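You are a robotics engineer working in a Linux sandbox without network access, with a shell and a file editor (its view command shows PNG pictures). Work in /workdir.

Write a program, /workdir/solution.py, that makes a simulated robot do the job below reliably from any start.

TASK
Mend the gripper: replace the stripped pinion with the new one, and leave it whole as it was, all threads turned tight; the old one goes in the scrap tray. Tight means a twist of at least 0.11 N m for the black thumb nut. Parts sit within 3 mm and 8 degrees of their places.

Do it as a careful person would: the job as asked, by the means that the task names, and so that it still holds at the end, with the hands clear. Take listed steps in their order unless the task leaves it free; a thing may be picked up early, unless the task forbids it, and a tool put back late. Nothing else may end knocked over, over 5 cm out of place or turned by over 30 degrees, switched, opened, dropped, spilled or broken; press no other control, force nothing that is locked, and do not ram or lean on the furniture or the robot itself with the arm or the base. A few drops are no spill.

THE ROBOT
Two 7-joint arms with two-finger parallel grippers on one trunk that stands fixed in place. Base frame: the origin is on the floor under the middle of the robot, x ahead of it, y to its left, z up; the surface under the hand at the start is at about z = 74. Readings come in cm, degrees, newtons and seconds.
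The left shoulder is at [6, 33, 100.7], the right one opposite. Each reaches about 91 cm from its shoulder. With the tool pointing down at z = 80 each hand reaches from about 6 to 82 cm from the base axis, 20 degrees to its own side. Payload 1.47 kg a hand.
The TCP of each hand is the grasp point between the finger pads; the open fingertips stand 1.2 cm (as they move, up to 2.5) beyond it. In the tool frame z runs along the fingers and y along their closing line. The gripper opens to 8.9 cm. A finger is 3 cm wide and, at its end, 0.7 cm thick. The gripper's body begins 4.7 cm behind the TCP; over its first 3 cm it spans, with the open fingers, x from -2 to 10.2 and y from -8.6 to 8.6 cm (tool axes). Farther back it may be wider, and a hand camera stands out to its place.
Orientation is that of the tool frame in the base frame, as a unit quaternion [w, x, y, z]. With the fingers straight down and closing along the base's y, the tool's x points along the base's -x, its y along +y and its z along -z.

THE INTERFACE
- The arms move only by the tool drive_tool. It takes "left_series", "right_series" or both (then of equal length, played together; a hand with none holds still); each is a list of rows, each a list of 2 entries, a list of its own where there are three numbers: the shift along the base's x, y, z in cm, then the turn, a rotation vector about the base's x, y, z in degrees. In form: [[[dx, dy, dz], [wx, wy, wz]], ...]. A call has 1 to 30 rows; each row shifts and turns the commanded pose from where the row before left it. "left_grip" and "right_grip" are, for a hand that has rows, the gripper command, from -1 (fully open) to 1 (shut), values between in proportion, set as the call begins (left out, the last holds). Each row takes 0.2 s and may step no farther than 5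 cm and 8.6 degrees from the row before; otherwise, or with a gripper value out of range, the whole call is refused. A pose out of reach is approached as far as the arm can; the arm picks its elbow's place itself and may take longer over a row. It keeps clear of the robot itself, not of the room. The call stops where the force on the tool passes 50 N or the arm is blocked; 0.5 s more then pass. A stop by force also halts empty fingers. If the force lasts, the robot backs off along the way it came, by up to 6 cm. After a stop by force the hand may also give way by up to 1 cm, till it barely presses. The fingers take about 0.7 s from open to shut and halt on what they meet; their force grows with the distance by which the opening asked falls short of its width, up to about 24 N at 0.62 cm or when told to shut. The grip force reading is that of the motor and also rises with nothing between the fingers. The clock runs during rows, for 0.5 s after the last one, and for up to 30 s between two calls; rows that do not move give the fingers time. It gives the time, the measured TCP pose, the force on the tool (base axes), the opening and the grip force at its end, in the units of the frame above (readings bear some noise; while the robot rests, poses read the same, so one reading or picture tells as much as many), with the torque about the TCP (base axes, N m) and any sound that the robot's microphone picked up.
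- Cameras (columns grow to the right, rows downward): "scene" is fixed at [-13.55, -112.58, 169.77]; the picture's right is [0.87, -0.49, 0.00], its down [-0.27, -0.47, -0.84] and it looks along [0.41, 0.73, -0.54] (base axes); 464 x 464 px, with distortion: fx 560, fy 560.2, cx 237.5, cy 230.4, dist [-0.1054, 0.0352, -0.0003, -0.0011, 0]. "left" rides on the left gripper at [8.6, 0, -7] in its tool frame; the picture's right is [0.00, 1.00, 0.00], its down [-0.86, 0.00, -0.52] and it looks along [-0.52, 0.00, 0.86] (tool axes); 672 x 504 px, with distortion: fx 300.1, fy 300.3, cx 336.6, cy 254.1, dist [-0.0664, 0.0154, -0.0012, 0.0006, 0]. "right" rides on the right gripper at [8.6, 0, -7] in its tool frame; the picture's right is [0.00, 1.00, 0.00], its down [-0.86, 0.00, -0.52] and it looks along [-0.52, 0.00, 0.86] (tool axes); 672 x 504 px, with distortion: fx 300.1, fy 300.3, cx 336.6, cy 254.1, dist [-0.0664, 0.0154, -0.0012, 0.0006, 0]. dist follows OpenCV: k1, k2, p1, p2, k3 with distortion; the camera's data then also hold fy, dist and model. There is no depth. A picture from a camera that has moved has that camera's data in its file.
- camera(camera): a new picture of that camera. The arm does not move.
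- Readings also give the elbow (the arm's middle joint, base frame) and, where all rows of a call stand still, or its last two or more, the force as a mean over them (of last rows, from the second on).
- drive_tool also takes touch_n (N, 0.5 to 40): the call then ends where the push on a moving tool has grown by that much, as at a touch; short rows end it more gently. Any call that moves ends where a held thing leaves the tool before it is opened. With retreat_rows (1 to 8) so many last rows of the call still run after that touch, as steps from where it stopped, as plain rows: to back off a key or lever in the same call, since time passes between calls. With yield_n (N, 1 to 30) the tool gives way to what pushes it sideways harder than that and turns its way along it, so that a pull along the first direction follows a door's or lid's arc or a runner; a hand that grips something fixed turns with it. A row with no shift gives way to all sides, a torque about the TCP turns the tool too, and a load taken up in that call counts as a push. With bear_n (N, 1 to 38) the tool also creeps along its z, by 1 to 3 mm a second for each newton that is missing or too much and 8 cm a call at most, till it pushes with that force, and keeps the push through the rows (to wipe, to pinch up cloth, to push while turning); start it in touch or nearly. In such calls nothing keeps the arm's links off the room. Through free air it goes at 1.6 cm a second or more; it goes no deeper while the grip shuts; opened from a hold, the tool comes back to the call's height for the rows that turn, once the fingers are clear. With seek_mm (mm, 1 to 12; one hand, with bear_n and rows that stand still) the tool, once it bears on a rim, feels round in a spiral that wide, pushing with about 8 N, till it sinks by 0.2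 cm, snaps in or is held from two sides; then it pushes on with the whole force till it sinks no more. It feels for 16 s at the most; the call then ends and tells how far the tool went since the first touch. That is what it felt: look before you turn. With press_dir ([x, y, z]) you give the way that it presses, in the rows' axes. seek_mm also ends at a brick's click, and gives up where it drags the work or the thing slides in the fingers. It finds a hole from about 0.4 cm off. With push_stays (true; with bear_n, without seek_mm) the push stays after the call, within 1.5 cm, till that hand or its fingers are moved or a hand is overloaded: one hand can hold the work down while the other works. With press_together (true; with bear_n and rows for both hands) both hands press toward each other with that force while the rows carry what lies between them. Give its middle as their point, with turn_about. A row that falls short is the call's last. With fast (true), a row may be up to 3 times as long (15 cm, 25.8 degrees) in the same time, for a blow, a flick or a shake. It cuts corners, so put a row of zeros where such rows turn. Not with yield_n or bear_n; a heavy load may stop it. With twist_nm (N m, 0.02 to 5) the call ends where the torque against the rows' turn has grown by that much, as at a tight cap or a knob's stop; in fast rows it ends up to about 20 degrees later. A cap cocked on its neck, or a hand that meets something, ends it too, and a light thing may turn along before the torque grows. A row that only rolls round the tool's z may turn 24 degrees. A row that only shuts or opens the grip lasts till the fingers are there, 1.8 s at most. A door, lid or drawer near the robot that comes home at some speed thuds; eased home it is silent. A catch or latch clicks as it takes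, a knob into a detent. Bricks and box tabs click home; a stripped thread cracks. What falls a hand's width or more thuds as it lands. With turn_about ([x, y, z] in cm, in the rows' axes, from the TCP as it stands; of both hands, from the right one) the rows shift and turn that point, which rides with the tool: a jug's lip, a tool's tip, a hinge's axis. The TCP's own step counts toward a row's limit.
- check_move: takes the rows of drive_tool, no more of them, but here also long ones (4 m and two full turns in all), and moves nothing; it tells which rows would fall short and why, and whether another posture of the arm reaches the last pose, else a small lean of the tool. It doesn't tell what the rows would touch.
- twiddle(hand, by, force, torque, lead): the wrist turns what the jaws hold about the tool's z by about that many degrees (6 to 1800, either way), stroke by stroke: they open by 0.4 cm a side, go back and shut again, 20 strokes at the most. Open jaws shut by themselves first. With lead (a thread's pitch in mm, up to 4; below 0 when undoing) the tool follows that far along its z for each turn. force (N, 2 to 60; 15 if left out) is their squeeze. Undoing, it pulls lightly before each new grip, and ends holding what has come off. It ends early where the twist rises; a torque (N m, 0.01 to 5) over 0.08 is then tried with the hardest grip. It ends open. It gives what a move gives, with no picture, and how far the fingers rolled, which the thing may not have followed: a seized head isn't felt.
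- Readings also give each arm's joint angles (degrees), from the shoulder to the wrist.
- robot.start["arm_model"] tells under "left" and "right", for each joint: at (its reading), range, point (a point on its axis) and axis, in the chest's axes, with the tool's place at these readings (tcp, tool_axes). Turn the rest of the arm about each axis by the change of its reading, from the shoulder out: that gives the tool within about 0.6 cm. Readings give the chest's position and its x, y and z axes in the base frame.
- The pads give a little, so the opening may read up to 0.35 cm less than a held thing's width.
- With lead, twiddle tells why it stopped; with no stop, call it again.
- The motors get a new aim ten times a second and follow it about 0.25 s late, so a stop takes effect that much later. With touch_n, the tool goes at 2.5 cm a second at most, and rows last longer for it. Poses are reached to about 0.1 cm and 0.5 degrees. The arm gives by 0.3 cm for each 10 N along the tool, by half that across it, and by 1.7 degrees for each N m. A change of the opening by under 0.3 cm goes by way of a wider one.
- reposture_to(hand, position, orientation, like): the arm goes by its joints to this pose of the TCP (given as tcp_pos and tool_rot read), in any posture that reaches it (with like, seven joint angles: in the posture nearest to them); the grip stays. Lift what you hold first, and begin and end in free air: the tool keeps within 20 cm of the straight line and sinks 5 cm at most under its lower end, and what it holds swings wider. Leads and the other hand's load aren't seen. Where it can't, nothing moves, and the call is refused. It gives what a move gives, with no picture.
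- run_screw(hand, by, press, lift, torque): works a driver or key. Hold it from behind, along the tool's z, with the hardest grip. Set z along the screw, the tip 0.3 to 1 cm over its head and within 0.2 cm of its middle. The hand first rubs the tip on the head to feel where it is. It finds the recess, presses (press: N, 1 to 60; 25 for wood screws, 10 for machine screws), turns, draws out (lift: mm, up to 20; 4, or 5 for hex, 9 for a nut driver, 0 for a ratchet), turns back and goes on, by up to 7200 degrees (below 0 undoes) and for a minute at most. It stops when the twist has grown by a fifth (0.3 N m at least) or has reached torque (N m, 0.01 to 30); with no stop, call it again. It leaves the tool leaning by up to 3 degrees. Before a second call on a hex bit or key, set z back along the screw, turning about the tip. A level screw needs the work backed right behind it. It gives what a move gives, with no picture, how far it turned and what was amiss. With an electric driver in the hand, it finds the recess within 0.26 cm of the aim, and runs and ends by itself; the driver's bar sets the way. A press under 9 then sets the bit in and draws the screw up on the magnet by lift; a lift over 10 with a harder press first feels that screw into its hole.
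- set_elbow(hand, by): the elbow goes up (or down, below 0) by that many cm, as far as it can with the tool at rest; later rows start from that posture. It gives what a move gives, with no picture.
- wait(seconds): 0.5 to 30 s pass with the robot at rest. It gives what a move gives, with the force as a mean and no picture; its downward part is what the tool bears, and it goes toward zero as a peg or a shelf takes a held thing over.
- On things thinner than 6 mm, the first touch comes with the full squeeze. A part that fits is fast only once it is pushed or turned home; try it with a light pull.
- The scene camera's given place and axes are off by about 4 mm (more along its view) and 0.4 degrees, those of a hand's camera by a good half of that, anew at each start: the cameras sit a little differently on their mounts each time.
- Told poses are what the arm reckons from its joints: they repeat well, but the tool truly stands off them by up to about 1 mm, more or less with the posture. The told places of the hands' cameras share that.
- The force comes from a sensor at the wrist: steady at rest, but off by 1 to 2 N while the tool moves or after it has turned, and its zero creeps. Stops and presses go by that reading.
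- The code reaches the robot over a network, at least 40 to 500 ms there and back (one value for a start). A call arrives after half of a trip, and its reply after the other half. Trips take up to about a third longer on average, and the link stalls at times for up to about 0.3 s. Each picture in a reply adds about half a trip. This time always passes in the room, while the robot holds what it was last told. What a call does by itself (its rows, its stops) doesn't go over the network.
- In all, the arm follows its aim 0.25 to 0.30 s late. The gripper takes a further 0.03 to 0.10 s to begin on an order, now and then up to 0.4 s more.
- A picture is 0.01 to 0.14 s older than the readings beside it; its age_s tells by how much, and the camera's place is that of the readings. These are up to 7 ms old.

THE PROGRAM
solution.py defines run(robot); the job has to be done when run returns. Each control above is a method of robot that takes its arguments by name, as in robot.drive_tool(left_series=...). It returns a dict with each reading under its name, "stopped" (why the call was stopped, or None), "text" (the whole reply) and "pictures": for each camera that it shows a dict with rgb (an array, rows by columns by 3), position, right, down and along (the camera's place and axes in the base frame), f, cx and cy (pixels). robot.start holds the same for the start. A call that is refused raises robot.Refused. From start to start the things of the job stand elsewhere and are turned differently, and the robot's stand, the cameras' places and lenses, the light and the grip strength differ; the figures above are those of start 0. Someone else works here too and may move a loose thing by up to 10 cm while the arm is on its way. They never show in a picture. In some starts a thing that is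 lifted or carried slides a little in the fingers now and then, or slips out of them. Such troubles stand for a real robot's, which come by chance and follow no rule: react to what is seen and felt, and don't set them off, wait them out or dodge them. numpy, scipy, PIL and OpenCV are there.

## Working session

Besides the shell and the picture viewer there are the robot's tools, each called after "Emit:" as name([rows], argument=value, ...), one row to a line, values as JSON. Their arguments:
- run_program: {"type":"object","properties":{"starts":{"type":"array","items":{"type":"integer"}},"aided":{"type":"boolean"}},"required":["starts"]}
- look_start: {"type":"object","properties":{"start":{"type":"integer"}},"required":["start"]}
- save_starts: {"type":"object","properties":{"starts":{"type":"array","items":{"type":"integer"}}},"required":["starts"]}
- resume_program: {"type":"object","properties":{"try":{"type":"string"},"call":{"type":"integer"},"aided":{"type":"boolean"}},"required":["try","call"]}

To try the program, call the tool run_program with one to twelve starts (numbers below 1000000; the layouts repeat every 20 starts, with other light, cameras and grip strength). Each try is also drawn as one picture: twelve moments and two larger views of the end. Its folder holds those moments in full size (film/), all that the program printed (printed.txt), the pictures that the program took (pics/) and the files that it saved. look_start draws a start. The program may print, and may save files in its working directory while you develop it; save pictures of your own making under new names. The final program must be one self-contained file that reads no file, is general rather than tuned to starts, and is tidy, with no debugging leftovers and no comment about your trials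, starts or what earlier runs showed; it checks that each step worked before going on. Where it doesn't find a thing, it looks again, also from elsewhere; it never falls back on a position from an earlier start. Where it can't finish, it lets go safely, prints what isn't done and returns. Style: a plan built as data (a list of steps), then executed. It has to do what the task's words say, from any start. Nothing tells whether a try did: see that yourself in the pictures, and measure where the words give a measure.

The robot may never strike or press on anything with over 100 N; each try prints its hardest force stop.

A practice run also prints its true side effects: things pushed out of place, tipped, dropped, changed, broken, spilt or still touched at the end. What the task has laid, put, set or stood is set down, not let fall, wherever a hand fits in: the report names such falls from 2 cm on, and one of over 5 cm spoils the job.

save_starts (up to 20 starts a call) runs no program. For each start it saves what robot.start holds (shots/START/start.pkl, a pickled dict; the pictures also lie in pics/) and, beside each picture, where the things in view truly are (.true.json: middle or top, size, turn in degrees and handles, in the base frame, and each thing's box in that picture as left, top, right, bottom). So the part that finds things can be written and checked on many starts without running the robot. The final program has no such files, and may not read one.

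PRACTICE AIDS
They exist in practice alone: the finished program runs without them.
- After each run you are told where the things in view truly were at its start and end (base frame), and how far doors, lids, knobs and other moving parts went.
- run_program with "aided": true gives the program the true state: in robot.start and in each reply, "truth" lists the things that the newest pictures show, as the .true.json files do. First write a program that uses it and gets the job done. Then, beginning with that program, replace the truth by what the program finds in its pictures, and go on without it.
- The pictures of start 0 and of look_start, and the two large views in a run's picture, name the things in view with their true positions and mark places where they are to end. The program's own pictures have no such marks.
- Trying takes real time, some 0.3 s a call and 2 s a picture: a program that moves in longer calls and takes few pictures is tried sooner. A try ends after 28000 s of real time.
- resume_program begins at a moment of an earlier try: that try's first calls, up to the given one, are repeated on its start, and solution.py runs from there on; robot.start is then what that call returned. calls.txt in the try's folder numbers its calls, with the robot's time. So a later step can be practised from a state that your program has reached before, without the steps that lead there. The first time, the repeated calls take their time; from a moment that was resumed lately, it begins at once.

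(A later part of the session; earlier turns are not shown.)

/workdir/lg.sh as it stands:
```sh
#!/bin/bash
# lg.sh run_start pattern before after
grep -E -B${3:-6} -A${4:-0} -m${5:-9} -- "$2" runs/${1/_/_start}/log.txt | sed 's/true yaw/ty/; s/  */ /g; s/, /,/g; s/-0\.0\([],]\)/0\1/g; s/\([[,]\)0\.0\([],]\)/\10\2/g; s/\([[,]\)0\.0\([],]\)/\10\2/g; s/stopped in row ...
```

```bash
cd /workdir; for s in 20 22 24 27 34 35; do echo "== $s"; grep -E "STAGED|STEP|PRINT|identify left nut|  T .*nut" runs/021_start$s/log.txt | tail -n +6 | sed 's/  */ /g' | cut -c1-200; done
```

```text
== 20
=== STEP 5 undo the left nut call 62 t 136.7
=== STEP 6 lay 0 call 116 t 258.8
STAGED left nut 0 [-10.8 -11.73 0. ] 79.72710914763483
PRINT While trying to lay 0: the left nut was laid on its side
 identify left nut True False [36.79 -5.07 74.79 -0.48 0.08 -0.02] tilt 0 rel [-11.24 -13.19 0.04] err [ 0.1 0.03 -0.02] true yaw 0.0 tilt 180 sup [0.17, 0.21, 0.25, 0.25, 0.3, 0.35, 0.69, 0.69] 13.8s
 identify left nut True False [33.83 22.55 74.8 -0.23 0.04 0.03] tilt 0 rel [-14.2 14.42 0.04] err [-0.06 0.04 -0.01] true yaw -111.0 tilt 180 sup [0.24, 0.24, 0.31, 0.32, 0.44, 0.53, 0.61, 0.61] 13.1
=== STEP 7 fit and tighten the left nut call 174 t 399.8
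PRINT While trying to fit and tighten the left nut: the left nut is not tight yet
PRINT While trying to fit and tighten the left nut: the left nut is not tight yet
 T black thumb nut [50.7, 3.2, 80.8] -90.0 0
 T black thumb nut [46.1, 12.8, 80.8] 110.0 180
== 22
=== STEP 5 undo the left nut call 62 t 126.4
=== STEP 6 lay 0 call 116 t 241.4
STAGED left nut 0 [ 6.14 11.55 0. ] 79.9512787523674
PRINT While trying to lay 0: the left nut was laid on its side
 identify left nut True False [48.93 16.39 74.82 1.74 0.07 1. ] tilt 1 rel [ 5.91 13.22 0.02] err [0.04 0.08 0.02] true yaw 147.0 tilt 180 sup [0.89, 0.89, 0.9, 0.9, 0.9, 0.9, 0.9, 0.9] 11.7s
=== STEP 7 fit and tighten the left nut call 147 t 302.4
PRINT While trying to fit and tighten the left nut: the left nut is not tight yet
PRINT While trying to fit and tighten the left nut: the left nut is not tight yet
 T black thumb nut [45.7, -1.8, 80.8] -89.0 0
 T black thumb nut [40.9, 7.7, 80.8] -84.0 180
== 24
=== STEP 5 undo the left nut call 62 t 116.2
=== STEP 6 lay 0 call 116 t 222.2
STAGED left nut 0 [-7.92 -4.36 0. ] 80.17474116207487
PRINT While trying to lay 0: the left nut was laid on its side
 identify left nut True False [ 33.64 3.81 74.8 -179.66 -3.2 -1.63] tilt 4 rel [-9.45 -4.35 -0.01] err [ 0.08 0.1 -0. ] true yaw -66.0 tilt 180 sup [0.4, 0.4, 0.44, 0.66, 0.66, 0.67, 0.67, 0.72] 16.6s
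 identify left nut False False [ 32.1 23.3 74.96 105.2 0.19 -0.69] tilt 1 rel [-10.99 15.14 0.14] err [ 0.19 -0. 0.15] true yaw -144.0 tilt 180 sup [0.28, 0.29, 0.3, 0.38, 0.45, 0.46, 0.48, 0.48] 13.2
 identify left nut True False [31.91 23.38 74.75 -1.12 0.05 0.07] tilt 0 rel [-11.18 15.21 -0.06] err [ 0.01 0.07 -0.05] true yaw -144.0 tilt 180 sup [0.43, 0.44, 0.46, 0.52, 0.56, 0.57, 0.75, 0.75] 1
 identify left nut False False [31.91 23.38 74.75 -1.12 0.05 0.07] tilt 0 rel [-11.18 15.21 -0.06] err [ 0.01 0.07 -0.05] true yaw -144.0 tilt 180 sup [0.23, 0.25, 0.3, 0.33, 0.34, 0.45, 0.52, 0.52] 1
 identify left nut True False [31.92 23.36 74.77 0.28 0.13 0.14] tilt 0 rel [-11.17 15.2 -0.05] err [ 0.02 0.06 -0.04] true yaw -144.0 tilt 180 sup [0.25, 0.28, 0.34, 0.37, 0.5, 0.57, 0.69, 0.7] 13.2s
=== STEP 7 fit and tighten the left nut call 199 t 411.9
PRINT While trying to fit and tighten the left nut: the left nut is not between the fingers as it should be
 identify left nut True False [38.88 20.35 74.8 -0.39 -0.03 -0.12] tilt 0 rel [-4.13 12.3 0.02] err [ 0.08 0.05 -0. ] true yaw -152.0 tilt 180 sup [0.22, 0.23, 0.24, 0.26, 0.5, 0.53, 0.64, 0.64] 14.3s
PRINT While trying to fit and tighten the left nut: the left nut is not tight yet
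 T black thumb nut [45.5, 3.1, 80.8] -89.0 0
 T black thumb nut [40.8, 12.7, 80.8] 156.0 180
== 27
=== STEP 5 undo the left nut call 62 t 127.7
=== STEP 6 lay 0 call 118 t 246.4
STAGED left nut 0 [ 8.13 13.75 0. ] 80.21531451842827
PRINT While trying to lay 0: the left nut was laid on its side
 identify left nut True False [66.47 18.37 74.85 -1.44 0.04 0.07] tilt 0 rel [ 8.28 15.23 -0.01] err [0.07 0.07 0.04] true yaw -122.0 tilt 180 sup [0.27, 0.29, 0.29, 0.45, 0.45, 0.46, 0.92, 0.92] 1.9s
=== STEP 7 fit and tighten the left nut call 151 t 314.8
PRINT While trying to fit and tighten the left nut: the left nut is not tight yet
PRINT While trying to fit and tighten the left nut: the left nut is not tight yet
PRINT While trying to fit and tighten the left nut: the left nut is not tight yet
 T black thumb nut [61.0, -1.9, 80.8] -90.0 0
 T black thumb nut [56.4, 7.7, 80.8] 111.0 180
== 34
=== STEP 5 undo the left nut call 62 t 125.9
=== STEP 6 lay 0 call 112 t 235.4
STAGED left nut 0 [ -7.61 -13.1 0. ] 79.830152250248
PRINT While trying to lay 0: the left nut was laid on its side
 identify left nut True False [33.96 0.1 74.8 -0.06 0.07 -0.06] tilt 0 rel [ -9.16 -12.85 0. ] err [-0.04 0. -0. ] true yaw 10.0 tilt 180 sup [0.57, 0.74, 0.74, 0.74, 0.74, 0.74, 0.75, 0.77] 15.6s
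 identify left nut True False [ 38.42 -6.66 75.42 0.01 89.96 179.97] tilt 90 rel [ -4.7 -19.61 0.62] err [ -7.47 -14.77 -5.38] true yaw -90.0 tilt 0 sup [0.3, 0.33, 0.4, 0.4, 0.52, 0.68, 0.68, 0.69] 1
 identify left nut False False [ 38.42 -6.66 75.42 0.01 89.96 179.97] tilt 90 rel [ -4.7 -19.61 0.62] err [ -7.47 -14.77 -5.38] true yaw -90.0 tilt 0 sup [0.34, 0.34, 0.42, 0.44, 0.5, 0.53, 0.53, 0.54
 identify left nut True False [29.41 26.93 74.81 1.94 2.25 2.1 ] tilt 3 rel [-13.71 13.98 0.01] err [0.03 0. 0. ] true yaw 159.0 tilt 180 sup [0.33, 0.34, 0.43, 0.47, 0.48, 0.49, 0.51, 0.83] 14.0s
 identify left nut True False [ 38.36 -6.37 75.42 0.03 89.96 -180. ] tilt 90 rel [ -4.76 -19.32 0.63] err [ -7.54 -14.47 -5.38] true yaw -90.0 tilt 0 sup [0.42, 0.43, 0.45, 0.46, 0.64, 0.64, 0.66, 0.6
PRINT While trying to lay 0: the left nut is not between the fingers as it should be
 identify left nut False False [ 38.36 -6.37 75.42 0.03 89.96 -180. ] tilt 90 rel [ -4.76 -19.32 0.63] err [ -7.54 -14.47 -5.38] true yaw -90.0 tilt 0 sup [0.4, 0.42, 0.44, 0.48, 0.48, 0.49, 0.54, 0.5
 identify left nut False False [ 38.36 -6.37 75.42 0.03 89.96 -180. ] tilt 90 rel [ -4.76 -19.32 0.63] err [ -7.54 -14.47 -5.38] true yaw -90.0 tilt 0 sup [0.23, 0.23, 0.26, 0.27, 0.27, 0.3, 0.32, 0.4
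 identify left nut True False [29.51 26.91 74.86 -1.27 0.06 0.09] tilt 0 rel [-13.61 13.96 0.06] err [0.11 0.01 0.05] true yaw 159.0 tilt 180 sup [0.36, 0.37, 0.44, 0.5, 0.51, 0.54, 0.89, 0.89] 1.4s
=== STEP 7 fit and tighten the left nut call 237 t 546.9
PRINT While trying to fit and tighten the left nut: the left nut is not between the fingers as it should be
 identify left nut True False [35.49 26.24 74.85 -1.05 0.03 0.01] tilt 0 rel [-7.49 13.36 0.04] err [0.09 0.04 0.04] true yaw 144.0 tilt 180 sup [0.36, 0.36, 0.4, 0.41, 0.43, 0.66, 0.92, 0.92] 1.4s
 T black thumb nut [45.5, 8.0, 80.8] -90.0 0
 T black thumb nut [41.1, 17.6, 80.8] 158.0 180
== 35
=== STEP 5 undo the left nut call 62 t 120.1
=== STEP 6 lay 0 call 122 t 232.4
STAGED left nut 0 [-8.97 -1.34 0. ] 79.58956360350719
PRINT While trying to lay 0: the left nut was laid on its side
 identify left nut True False [32.65 -3.55 74.8 -0.44 0.1 0.09] tilt 0 rel [-10.37 -1.5 -0.01] err [ 0.05 0.15 -0. ] true yaw -61.0 tilt 180 sup [0.35, 0.4, 0.71, 0.71, 0.72, 0.72, 0.72, 0.72] 17.3s
 identify left nut True False [34.65 12.58 74.91 -0.2 0.07 0.01] tilt 0 rel [-8.37 14.63 0.09] err [-0.15 -0.02 0.1 ] true yaw -163.0 tilt 180 sup [0.01, 0.2, 0.31, 0.33, 0.34, 0.39, 0.75, 0.75] 1.2s
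=== STEP 7 fit and tighten the left nut call 180 t 360.9
PRINT While trying to fit and tighten the left nut: the left nut is not tight yet
PRINT While trying to fit and tighten the left nut: the left nut is not tight yet
 T black thumb nut [45.8, -6.9, 80.8] -89.0 0
 T black thumb nut [41.1, 2.6, 80.8] -112.0 180
```

```bash
cd /workdir; grep -E "left nut" runs/015_start5/log.txt | sed 's/  */ /g' | cut -c1-190 | head -30; ./lg.sh 021_22 "STEP 7" 0 75 1
```

```text
=== STEP 7 undo the left nut call 144 t 278.8
 sight left nut True [-0.01 -0. 0.03 -0. -0.09 0.02] err [0.03 0.04 0.04] true yaw -90.0 tilt 0 sup [0.93] 0.0s
 sight left nut True [-0.01 -0. 0.04 -0. -0.11 0.05] err [0.03 0.03 0.07] true yaw -90.0 tilt 0 sup [0.9] 0.0s
 hold left nut [ 0.13 0.02 -2.7 46.82 -0.02 0.13] err [0.15 0.04 0.14] true yaw -4.0 tilt 0 sup [0.72] 0.1s
 sight_load left nut [ 0.13 0.02 -2.7 46.82 -0.02 0.13] now 0.72 err [ 0.12 -0.05 0.1 ] true yaw -47.0 tilt 0 sup [0.87] 0.1s
 sight left nut True [ 42.06 20.58 74.81 -43.35 0.01 0. ] err [ 0.06 -0.02 0. ] true yaw -47.0 tilt 0 sup [0.94] 0.0s
=== STEP 12 fit and tighten the left nut call 321 t 588.8
 sight left nut True [ 42.03 20.56 74.81 -43.39 0.01 -0. ] err [ 0.03 -0.04 0. ] true yaw -47.0 tilt 0 sup [0.94] 0.0s
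 hold left nut [ 0.11 0.01 -2.7 45.16 -0.06 0.15] err [ 0.04 -0.1 -0.01] true yaw -48.0 tilt 0 sup [0.76] 0.1s
 sight_load left nut [ 0.11 0.01 -2.7 45.16 -0.06 0.15] now 0.8 err [ 0.11 -0.04 0. ] true yaw -50.0 tilt 0 sup [0.86] 0.1s
 sight_load left nut [ 0.11 0.01 -2.7 45.16 -0.06 0.15] now 0.79 err [ 0.03 -0.09 0.01] true yaw -49.0 tilt 0 sup [0.84] 0.1s
 sight left nut True [-0. -0. 0.55 -0. -0.04 0.06] err [0.05 0. 0.07] true yaw -53.0 tilt 0 sup [0.94] 0.0s
 sight left nut True [-0. -0. 0.53 -0. -0.02 0.12] err [0.06 0.03 0.06] true yaw -53.0 tilt 0 sup [0.86] 0.0s
 sight left nut True [-0. 0.03 -0.02 -0. -0.05 -0.25] err [ 0.01 0.02 -0.01] true yaw -95.0 tilt 0 sup [0.85] 0.0s
PRINT The left nut is tightened to 0.17 N m.
=== STEP 7 fit and tighten the left nut call 147 t 302.4
#148 321.3 l n30 d[-12.67,24.91,9.01,-0.01,-0.02,210.57] -> [36.41,39.05,99.79] [-127.9,0.1,0.1] F [0.4,-0.8,2.5] Tz -0.03 g 8.88 0.1 j7 19.7 
#149 322.4 l n2 d[-0.49,0.96,0,0,0,8.1] -> [35.97,40.06,99.77] [-119.8,-0.1,0.1] F [0,-0.5,2.3] Tz -0.03 g 8.88 0.1 j7 25.5 
#150 reposture_to left [-5.5,-33.6,-6.3,142.1,-3.7,71.4,50.7] None
#151 328.2 r n16 d[7.04,35.16,-9.05,0,0,-29.95] -> [43.0,-4.73,90.78] [90.3,0.2,0] F [-0.7,0.3,0.3] Tz 0.02 g 8.88 0.0 j7 129.2 
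#152 329.2 r n1 d[0,0,0,0,0,0] {grip: -1.0} -> [43.01,-4.75,90.81] [90.3,0.1,-0.1] F [-0.6,0.3,0.3] Tz 0.02 g 8.88 0.1 j7 129.2 
#153 camera right
 sight gripper body True [43.08 3.11 74.78 0.21 0.01 -0.08] err [0.08 0.01 0.01] ty -90.0 tilt 0 sup [0.94]
#154 332.9 r n5 d[0.08,1.11,-5.62,33.06,0.11,0.03] {touch_n: 7} -> [43.11,-3.72,85.13] [89.9,-32.8,0] F [1.0,-0.4,-0.7] Tz 0.08 g 8.88 0.2 j7 74.8 
#155 336.2 r n13 d[-0.01,3.11,-4.79,0,0,0] {touch_n: 5} -> [43.07,-0.55,80.42] [90.4,-32.9,0] F [0.3,0.1,0.2] Tz 0.02 g 8.88 0.1 j7 72.1 
#156 337.9 r n1 d[0,0,0,0,0,0] {grip: 1.0} -> [43.08,-0.55,80.42] [90.4,-32.9,0] F [0.5,0.2,0.2] Tz 0.01 g 7.01 24.8 j7 72.1 
#157 339.1 r n2 d[0,0,-0.2,0,0,0] {touch_n: 15} -> [43.11,-0.56,80.42] [90.5,-32.9,0] F [-0.1,0.3,3.4] Tz 0.02 g 7.01 24.8 j7 72.1 
#158 342.8 l n15 d[12.95,-23.64,-16.76,0.03,0.03,31.67] -> [48.9,16.37,83.03] [-88.2,0.1,0.1] F [0.1,-0.2,3.2] Tz -0.02 g 8.88 0.1 j7 117.2 
#159 344.2 l n1 d[0,0,0,0,0,0] {grip: 0.33} -> [48.9,16.38,83.06] [-88.2,0.1,0.1] F [0.1,-0.3,3.1] Tz -0.02 g 2.95 0.1 j7 117.2 
#160 camera left
 sight left nut True [48.92 16.37 74.79 1.74 -0. -0.02] err [ 0.02 0.07 -0.01] ty 147.0 tilt 180 sup [0.89]
#161 346.7 l n4 d[0,-0.02,-3.34,-0.03,0.03,-0.01] {touch_n: 7} -> [48.96,16.38,79.66] [-88.2,0.1,0.1] F [-0.1,-0.1,-0.3] Tz -0.01 g 2.95 0.0 j7 119.2 
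#162 348.9 l n7 d[0,0,-2.19,0,0,0] {touch_n: 4} -> [48.91,16.37,77.52] [-88.2,0.1,0.1] F [0.1,0.2,0.1] Tz 0.0 g 2.95 0.1 j7 120.5 
#163 350.0 l n1 d[0,0,0,0,0,0] {grip: 1.0} -> [48.91,16.38,77.54] [-88.2,0.1,0.1] F [0.1,0.2,-0.1] Tz 0.01 g 1.51 24.9 j7 120.5 
#164 camera left
 hold left nut [ 0.22 0.07 -2.74 90. 0.07 -0.09] err [ 0.03 -0.07 -0.06] ty 149.0 tilt 180 sup [0.84]
#165 352.8 l n9 d[0,0,1.9,0,0,0] {touch_n: 5} -> [48.9,16.39,79.43] [-88.2,0.1,0.1] F [0.1,0.2,-0.3] Tz -0.01 g 1.51 25.0 j7 119.2 
#166 355.6 l n10 d[-8.23,-8.24,6.72,0,-0.06,-1.53] -> [40.65,8.15,86.13] [-89.6,-0.1,0.1] F [0.4,0.2,-0.3] Tz -0.01 g 1.51 24.8 j7 126.3 
#167 camera left
 sight_load left nut [ 0.22 0.07 -2.74 90. 0.07 -0.09] now 0.93 err [-0.07 -0.06 -0.05] ty 147.0 tilt 180 sup [0.93]
 sight gripper body True [43.09 3.2 74.8 0.18 -0.02 0.01] err [-0.01 0.1 0.02] ty -90.0 tilt 0 sup [0.85]
#168 357.9 l n5 d[0.03,0.07,-1.79,0.13,-0.02,-0.11] -> [40.72,8.22,84.39] [-90.2,-0.1,0.1] F [0.2,-0.1,-0.3] Tz 0.0 g 1.51 24.9 j7 126.9 
#169 camera left
 sight_load left nut [ 0.22 0.07 -2.74 90. 0.07 -0.09] now 0.89 err [ 0.01 -0.02 -0.05] ty 147.0 tilt 180 sup [0.9]
 sight gripper body True [43.12 3.18 74.78 0.2 0.01 0.02] err [0.02 0.08 0.01] ty -90.0 tilt 0 sup [0.86]
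#170 360.0 l n4 d[0.02,-0.02,-0.39,0.08,0.03,0.16] -> [40.7,8.19,84.0] [-90.2,-0.1,0.1] F [0,0,0.1] Tz 0.0 g 1.51 24.4 j7 127.2 
#171 362.4 l n15 d[0.01,0,-1.36,0.07,0.01,0.15] {touch_n: 2.5} -> [40.77,8.09,83.45] [-89.6,-0.2,0] F [0.3,-0.6,0] Tz 0.0 g 1.51 25.1 j7 128.2 row 9: TOUCH
#172 363.5 l n1 d[0,0,0,0,0,0] {grip: 0.33} -> [40.77,8.24,83.44] [-89.6,-0.2,0] F [0.2,0.1,0.1] Tz 0.0 g 3.0 0.1 j7 128.0 
#173 365.3 l n5 d[0.12,-0.33,5.46,-0.06,0.07,0.3] -> [40.86,7.85,88.89] [-89.7,0.4,0.2] F [-0.3,0.4,-0.1] Tz 0.0 g 3.0 0.0 j7 126.0 
#174 camera left
 sight gripper body True [43.09 3.19 74.79 0.31 -0.04 0.05] err [-0.01 0.09 0.02] ty -90.0 tilt 0 sup [0.78]
 sight left nut True [ 0.01 0. 0.1 -0. 0.09 -0.13] err [-0.03 0.18 0.09] ty 153.0 tilt 180 sup [0.94]
#175 367.1 l n3 d[-0.09,0.11,-3.81,-0.16,0.1,0] -> [40.76,7.99,85.08] [-89.6,0,-0.2] F [-0.1,-0.2,0] Tz 0.0 g 3.0 0.0 j7 127.2 
#176 camera left
 sight gripper body True [43.09 3.19 74.79 0.21 -0.06 -0. ] err [-0.02 0.09 0.01] ty -90.0 tilt 0 sup [0.88]
 sight left nut True [ 0.01 -0. 0.07 -0. 0.13 -0.07] err [-0.02 0.18 0.05] ty 153.0 tilt 180 sup [0.89]
#177 369.4 l n6 d[0,0.01,0.06,0.02,-0.06,35.8] {touch_n: 7} -> [40.74,7.97,85.09] [-53.6,-0.1,-0.1] F [0.1,0.6,0.2] Tz 0.0 g 3.0 0.1 j7 163.2 
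#178 371.5 l n7 d[0,0,-2.19,0,0,0] {touch_n: 4} -> [40.76,7.95,82.94] [-53.7,0.1,-0.2] F [0.2,0.4,0.3] Tz 0.0 g 3.0 0.1 j7 164.6 
#179 374.0 l n8 d[0,0,-0.1,0,0,-126.19] {twist_nm: 0.16,grip: 1.0} -> [40.82,7.95,82.95] [-179.8,0.2,0.1] F [1.8,-3.1,1.0] Tz -0.02 g 1.49 24.6 j7 39.4 
#180 376.6 l n8 d[0,0,0.17,0,0,124.59] {grip: 0.46} -> [40.77,7.96,83.01] [-55.1,-0.1,0.1] F [-0.1,-0.2,0.1] Tz -0.01 g 2.35 0.1 j7 162.9 
#181 379.1 l n8 d[0,0,-0.1,0,0,-124.59] {twist_nm: 0.16,grip: 1.0} -> [40.81,7.93,82.99] [-179.9,-0.1,0] F [-0.4,-1.8,2.2] Tz -0.01 g 1.51 25.0 j7 38.8 
#182 381.6 l n8 d[0,0,0.07,0,0,124.69] {grip: 0.46} -> [40.72,7.98,82.98] [-55.0,-0.2,0] F [0,0.2,-0.3] Tz -0.01 g 2.4 0.1 j7 162.7 
#183 386.1 l n18 d[0,0,-0.1,0,0,-124.69] {twist_nm: 0.16,grip: 1.0} -> [40.81,7.95,82.97] [-179.8,0,-0.1] F [0.3,-2.7,2.0] Tz -0.01 g 1.51 25.1 j7 39.8 
#184 388.8 l n8 d[0,0,0.08,0,0,124.99] {grip: 0.46} -> [40.76,7.99,82.95] [-54.8,-0.1,-0.1] F [0.3,-0.4,0.5] Tz 0.02 g 2.35 0.0 j7 163.2 
#185 393.4 l n18 d[0,0,-0.1,0,0,-124.99] {twist_nm: 0.16,grip: 1.0} -> [40.82,7.96,82.94] [-179.9,0,0.1] F [2.0,-3.2,1.6] Tz 0.01 g 1.56 24.8 j7 39.0 
#186 396.2 l n8 d[0,0,0.1,0,0,124.79] {grip: 0.46} -> [40.79,8.03,82.96] [-55.0,0.1,0.1] F [-0.2,0.4,-0.5] Tz 0.0 g 2.35 0.0 j7 163.1 
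#187 400.7 l n18 d[0,0,-0.1,0,0,-124.79] {twist_nm: 0.16,grip: 1.0} -> [40.83,7.94,82.93] [-179.5,0.1,0.2] F [2.1,-3.7,1.8] Tz 0.01 g 1.51 24.4 j7 38.9 
#188 403.2 l n8 d[0,0,0.1,0,0,124.69] {grip: 0.46} -> [40.78,8.02,82.96] [-54.6,0.1,-0.1] F [0.1,0.1,0] Tz 0.0 g 2.35 0.1 j7 162.9 
#189 408.0 l n18 d[0,0,-0.1,0,0,-124.69] {twist_nm: 0.16,grip: 1.0} -> [40.8,7.93,82.97] [-179.7,0.3,0] F [2.0,-3.4,1.5] Tz 0.01 g 1.51 25.1 j7 39.1 
#190 410.5 l n8 d[0,0,0.1,0,0,124.79] {grip: 0.46} -> [40.76,8.01,82.98] [-54.8,0.1,-0.1] F [0,-0.1,0.4] Tz 0.0 g 2.4 0.2 j7 162.7 
#191 415.1 l n18 d[0,0,-0.1,0,0,-124.79] {twist_nm: 0.16,grip: 1.0} -> [40.82,7.96,82.94] [-179.8,0.2,0] F [1.5,-2.8,2.1] Tz 0.01 g 1.44 25.6 j7 38.6 
#192 417.6 l n8 d[0,0,0.1,0,0,125.09] {grip: 0.46} -> [40.76,8.0,82.94] [-54.3,0.2,0.2] F [0,0.6,0.2] Tz 0.0 g 2.35 0.0 j7 163.2 
#193 422.2 l n18 d[0,0,-0.1,0,0,-125.09] {twist_nm: 0.16,grip: 1.0} -> [40.86,7.94,82.93] [-179.8,0.2,-0.1] F [1.6,-3.7,1.5] Tz 0.01 g 1.49 25.0 j7 38.7 
#194 424.7 l n8 d[0,0,0.1,0,0,124.89] {grip: 0.46} -> [40.76,8.03,82.96] [-54.4,0,0] F [0.1,-0.6,-0.4] Tz 0.0 g 2.4 0.0 j7 162.9 
#195 429.5 l n18 d[0,0,-0.1,0,0,-124.89] {twist_nm: 0.16,grip: 1.0} -> [40.83,7.96,82.95] [179.9,0,-0.1] F [2.4,-3.5,0.8] Tz 0.01 g 1.51 25.1 j7 38.2 
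#196 432.0 l n8 d[0,0,0.1,0,0,124.99] {grip: 0.46} -> [40.78,7.96,82.99] [-54.7,0,0] F [-0.1,0.5,0.1] Tz 0.0 g 2.45 0.0 j7 162.5 
#197 436.5 l n18 d[0,0,-0.1,0,0,-124.99] {twist_nm: 0.16,grip: 1.0} -> [40.79,7.94,82.98] [-179.9,0,-0.1] F [1.1,-3.2,1.7] Tz -0.01 g 1.56 25.4 j7 38.2 
#198 439.1 l n8 d[0,0,0.1,0,0,125.49] {grip: 0.46} -> [40.76,8.02,82.94] [-53.9,-0.1,0.1] F [0,-0.1,-0.3] Tz 0.0 g 2.35 0.1 j7 163.0 
#199 443.7 l n18 d[0,0,-0.1,0,0,-125.49] {twist_nm: 0.16,grip: 1.0} -> [40.81,7.93,82.94] [-179.8,-0.1,0.2] F [0.9,-2.9,2.1] Tz 0.01 g 1.51 25.0 j7 37.9 
#200 446.2 l n8 d[0,0,0.1,0,0,125.49] {grip: 0.46} -> [40.77,8.02,82.97] [-54.0,-0.1,0.1] F [-0.1,-0.6,0.4] Tz 0.0 g 2.45 0.0 j7 163.1 
#201 450.7 l n18 d[0,0,-0.1,0,0,-125.49] {twist_nm: 0.16,grip: 1.0} -> [40.84,7.95,82.97] [-179.7,0.1,0.3] F [2.0,-3.1,1.0] Tz 0.01 g 1.51 25.1 j7 37.8 
#202 453.3 l n8 d[0,0,0.1,0,0,125.39] {grip: 0.46} -> [40.81,8.0,82.95] [-54.2,0,0] F [0,0.3,-0.5] Tz 0.0 g 2.4 0.1 j7 162.8 
#203 457.8 l n18 d[0,0,-0.1,0,0,-125.39] {twist_nm: 0.16,grip: 1.0} -> [40.81,7.96,82.95] [-179.8,0.3,0.2] F [1.7,-3.6,1.9] Tz 0.01 g 1.44 24.8 j7 37.9 
#204 460.3 l n8 d[0,0,0.1,0,0,125.59] {grip: 0.46} -> [40.7,7.97,82.95] [-54.1,-0.1,0.1] F [-0.1,-0.3,0.1] Tz 0.0 g 2.35 0.1 j7 162.9 
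#205 464.9 l n18 d[0,0,-0.1,0,0,-125.59] {twist_nm: 0.16,grip: 1.0} -> [40.83,7.96,82.96] [-179.9,0.1,0] F [1.1,-3.3,1.9] Tz 0.0 g 1.49 24.9 j7 37.8 
#206 467.4 l n8 d[0,0,0.1,0,0,125.69] {grip: 0.46} -> [40.74,7.97,83.0] [-53.9,0,0.3] F [-0.3,-0.3,0] Tz -0.01 g 2.4 0.1 j7 163.3 
#207 468.5 l n1 d[0,0,0,0,0,0] {grip: 0.33} -> [40.73,7.96,83.0] [-54.0,0,0.3] F [-0.2,-0.3,0.1] Tz -0.01 g 3.0 0.0 j7 163.2 
#208 470.2 l n5 d[0,0,5.5,0,0,0] -> [40.73,7.97,88.51] [-54.1,0,0.3] F [-0.5,0.2,0.2] Tz 0.0 g 3.0 0.1 j7 161.6 
#209 camera left
 sight gripper body True [43.12 3.13 74.8 0.19 -0.02 0.06] err [0.02 0.03 0.02] ty -90.0 tilt 0 sup [0.83]
 sight left nut True [ 0. 0.01 -0.12 0. 0.01 -0.14] err [ 0. 0.03 -0.12] ty 163.0 tilt 180 sup [0.9]
```

```bash
cd /workdir
./lg.sh 021_21 "STEP 0" 0 40 1; echo; ./lg.sh 021_38 "STEP 0" 0 30 1
```

```text
=== STEP 0 find the gripper call 0 t 0.0
=== STEP 1 calibrate the right camera call 0 t 0.0
#1 7.2 l n30 d[0.6,23.32,0,0,0,239.89] -> [35.99,39.87,110.36] [-119.9,0,0] F [0.6,-0.4,0.1] Tz 0.08 g 8.88 0.0 j7 49.4 
#2 8.8 l n5 d[0,0,-10.58,0,0,0] -> [36.01,39.91,99.77] [-120.0,0,0] F [0.5,-0.3,0.1] Tz 0.08 g 8.88 0.0 j7 50.0 
#3 reposture_to left [-6.7,-33.5,-5.3,142.0,-3.1,71.4,49.9] None
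#4 12.6 r n12 d[10.59,13.35,-16.17,0,0.11,-4.79] -> [48.26,2.89,90.5] [-4.7,0,0.1] F [-0.3,0,0.2] Tz 0.0 g 8.88 0.0 j7 -136.6 
#5 camera right
#6 14.1 r n4 d[0,0,0,0,0.07,-90.0] -> [48.28,2.84,90.5] [-94.8,0.2,-0.1] F [-1.5,-0.2,0] Tz -0.02 g 8.88 0.0 j7 -50.9 
#7 camera right
#8 15.7 r n4 d[0,0,0,0,0.07,-90.0] -> [48.28,2.93,90.52] [175.0,-0.1,-0.2] F [-1.7,-0.3,0.5] Tz 0.0 g 8.88 0.0 j7 35.3 
#9 camera right
#10 17.2 r n4 d[0,0,0,0,0.07,-90.0] -> [48.3,2.86,90.58] [84.9,-0.1,-0.1] F [-1.3,-0.3,0.5] Tz -0.01 g 8.88 0.2 j7 119.7 
#11 camera right
#12 20.3 r n4 d[-2.35,-7.84,-1.7,-0.05,0,5.04] -> [45.96,-4.96,88.78] [90.2,-0.1,-0.1] F [-1.5,0,0.4] Tz 0.0 g 8.88 0.2 j7 114.0 
#13 camera right
PRINT While trying to calibrate the right camera: the pictures of the gripper do not agree
#14 22.5 r n1 d[0,0,0,0,0,0] {grip: -1.0} -> [45.98,-4.96,88.79] [90.2,-0.1,-0.1] F [-1.5,-0.1,0.2] Tz 0.0 g 8.88 0.1 j7 114.0 
#15 25.7 r n13 d[-0.01,-0.01,5.5,0,0,0] {touch_n: 15} -> [45.97,-4.9,94.33] [90.2,-0.1,-0.1] F [0.1,-0.3,0] Tz 0.0 g 8.88 0.1 j7 119.0 
#16 29.3 r n15 d[-9.94,-35.04,5.51,-0.04,0.02,29.72] -> [36.04,-40.03,99.77] [120.0,-0.1,0.2] F [0.2,-0.2,-0.3] Tz 0.0 g 8.88 0.1 j7 89.3 
#17 reposture_to right [-5.6,-33.5,-6.3,141.9,-3.5,71.5,50.4] None
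#18 35.3 l n17 d[11.94,-36.88,-8.99,0,0,39.49] -> [47.82,3.12,90.78] [-80.7,0.1,0.1] F [0.4,-0.3,0.3] Tz 0.07 g 8.88 0.1 j7 140.9 
#19 camera left
#20 37.0 l n4 d[0,0,0,0.05,0.05,-90.0] -> [47.87,3.12,90.8] [-170.6,0.1,0.1] F [0.6,-0.4,-0.2] Tz 0.09 g 8.88 0.0 j7 54.1 
#21 camera left
#22 38.5 l n4 d[0,0,0,0.05,0.05,-90.0] -> [47.86,3.09,90.83] [99.2,0.2,-0.1] F [0.5,-0.2,0.2] Tz 0.08 g 8.88 0.0 j7 -30.7 
#23 camera left
#24 40.0 l n4 d[0,0,0,0.05,0.05,-90.0] -> [47.91,3.06,90.84] [9.3,-0.1,0] F [0.4,-0.4,0.1] Tz 0.02 g 8.88 0.1 j7 -110.7 
#25 camera left
 identify gripper body False False [47.94 3.09 74.8 0.29 -0. 0.2 ] tilt 0 rel [0. 0. 0.] err [-0.06 0.08 0.02] ty -90.0 tilt 0 sup [0.29,0.34,0.39,0.42,0.44,0.44,0.46,0.48]
#26 45.4 l n7 d[-6.34,0.01,0.01,-0.03,0.03,-4.49] -> [41.55,3.13,90.81] [5.0,0.2,-0.1] F [0,0.3,-0.4] Tz 0.03 g 8.88 0.1 j7 -112.6 
#27 camera left
#28 46.9 l n4 d[0,0,0,0.14,0.08,90.0] -> [41.59,3.17,90.79] [95.3,0,0.2] F [1.1,0.1,0.5] Tz 0.07 g 8.88 0.0 j7 -37.2 
#29 camera left
#30 48.4 l n4 d[0,0,0,0.14,0.08,90.0] -> [41.51,3.14,90.79] [-174.8,-0.2,0.1] F [0.6,-0.9,-0.1] Tz 0.08 g 8.88 0.2 j7 49.1 
#31 camera left
#32 50.0 l n4 d[0,0,0,0.14,0.08,90.0] -> [41.57,3.16,90.81] [-84.8,-0.2,-0.1] F [0.7,-0.4,0.2] Tz 0.05 g 8.88 0.1 j7 138.1 
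#33 camera left
 identify gripper body False False [47.94 3.09 74.8 0.29 -0. 0.2 ] tilt 0 rel [0. 0. 0.] err [-0.06 0.08 0.02] ty -90.0 tilt 0 sup [0,0,0,0,0,0,0,0.19]
#34 55.0 l n9 d[-9.0,8.99,0,0.05,-0.09,1.81] -> [32.51,12.18,90.82] [-83.2,-0.2,-0.2] F [0.4,-0.2,-0.1] Tz 0.06 g 8.88 0.1 j7 115.7 
#35 camera left
#36 56.7 l n4 d[0,0,0,-0.1,-0.11,-90.0] -> [32.53,12.14,90.75] [-173.3,-0.1,-0.1] F [0.7,-0.4,-0.2] Tz 0.09 g 8.88 0.1 j7 34.5 

=== STEP 0 find the gripper call 0 t 0.0
=== STEP 1 calibrate the right camera call 0 t 0.0
#1 7.2 l n30 d[-7.53,24.21,0,0,0,239.89] -> [35.95,39.85,103.59] [-120.0,0,0.2] F [2.0,2.2,2.1] Tz -0.02 g 8.88 0.1 j7 45.4 
#2 8.5 l n3 d[0,0,-3.79,0,0,0] -> [35.99,39.88,99.76] [-120.2,-0.1,0.2] F [2.2,2.1,2.2] Tz -0.02 g 8.88 0.1 j7 45.2 
#3 reposture_to left [-5.7,-33.8,-6.1,142.1,-3.4,71.4,50.1] None
#4 12.5 r n16 d[3.5,33.97,-10.89,0.11,-0.01,-10.37] -> [58.04,1.59,101.36] [-9.9,-0.2,0.2] F [-0.1,-0.5,-0.3] Tz -0.01 g 8.88 0.1 j7 -110.8 right hand out of reach,approached as far as the a
PRINT While trying to calibrate the right camera: the right arm fell short of its goal
#5 19.3 r n30 d[-22.04,-41.59,-1.56,0.14,0.04,-230.13] -> [35.92,-40.14,99.82] [119.7,0.2,0.1] F [0,-0.3,0.1] Tz 0.0 g 8.88 0.0 j7 80.5 
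#6 20.2 r n1 d[0,0,0,0,0,0] -> [35.94,-40.13,99.87] [119.7,0.2,0] F [0.3,-0.4,0.1] Tz -0.01 g 8.88 0.0 j7 80.5 
#7 reposture_to right [-5.8,-33.6,-6.0,142.0,-3.7,71.4,50.3] None
#8 26.1 r n16 d[18.14,32.56,-9.03,0.06,-0.01,-46.96] -> [54.05,-7.5,90.79] [72.8,0.1,-0.1] F [-0.2,-0.4,0] Tz -0.02 g 8.88 0.0 j7 140.9 
#9 camera right
#10 28.1 r n4 d[0,0,0,-0.04,0.06,90.0] -> [54.17,-7.52,90.78] [163.1,0.1,0] F [0,-0.3,0.4] Tz -0.02 g 8.88 0.2 j7 54.4 
#11 camera right
#12 29.9 r n4 d[0,0,0,-0.04,0.06,90.0] -> [54.14,-7.48,90.81] [-107.0,0.2,0.1] F [-0.2,-0.6,0.2] Tz 0.0 g 8.88 0.0 j7 -30.0 
#13 camera right
#14 31.9 r n4 d[0,0,0,-0.04,0.06,90.0] -> [54.07,-7.46,90.83] [-16.8,0,0.2] F [-0.2,-0.6,-0.6] Tz 0.0 g 8.88 0.1 j7 -112.1 
#15 camera right
 identify scrap tray True False [ 56.34 -19.49 74.84 -0.38 0.49 0.25] tilt 1 rel [ -1.86 -22.69 0.04] err [-0.15 0.01 -0.04] ty -90.0 tilt 0 sup [0.27,0.35,0.52,0.68,0.68,0.71]
#16 35.5 r n5 d[2.25,-11.99,0,0.04,0.02,-12.83] -> [56.32,-19.54,90.77] [-29.8,-0.2,0.3] F [0.1,-0.3,-0.3] Tz -0.01 g 8.88 0.0 j7 -114.3 
#17 camera right
#18 37.3 r n4 d[0,0,0,0.18,0.1,-90.0] -> [56.35,-19.52,90.73] [-120.1,0.1,0.1] F [-0.1,-0.2,0.2] Tz -0.01 g 8.88 0.0 j7 -32.2 
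#19 camera right
#20 39.2 r n4 d[0,0,0,0.18,0.1,-90.0] -> [56.39,-19.55,90.76] [149.9,-0.1,0] F [-0.1,-0.6,0.2] Tz -0.01 g 8.88 0.1 j7 52.6 
#21 camera right
#22 41.0 r n4 d[0,0,0,0.18,0.1,-90.0] -> [56.37,-19.57,90.78] [60.0,-0.1,0.1] F [0,-0.2,-0.2] Tz -0.01 g 8.88 0.1 j7 139.9 
#23 camera right
 identify scrap tray True False [ 56.31 -19.61 74.7 -0.24 -0.38 0.25] tilt 0 rel [ -1.89 -22.81 -0.1 ] err [-0.2 -0.12 -0.17] ty -90.0 tilt 0 sup [0.35,0.47,0.65,0.65,0.68,0.68]
#24 46.1 r n14 d[-20.33,-20.49,9.01,-0.11,0.06,59.9] -> [35.97,-39.98,99.75] [120.1,-0.2,-0.1] F [0.2,-0.2,0.1] Tz -0.01 g 8.88 0.1 j7 45.3 
#25 reposture_to right [-5.6,-33.5,-6.4,141.9,-3.5,71.6,50.1] None
#26 52.2 l n21 d[-36.0,-39.95,-8.98,0.09,0.03,-25.23] -> [-0.03,-0.06,90.8] [-145.4,0.1,0] F [2.4,2.8,2.4] Tz -0.02 g 8.88 0.1 j7 90.4 
```

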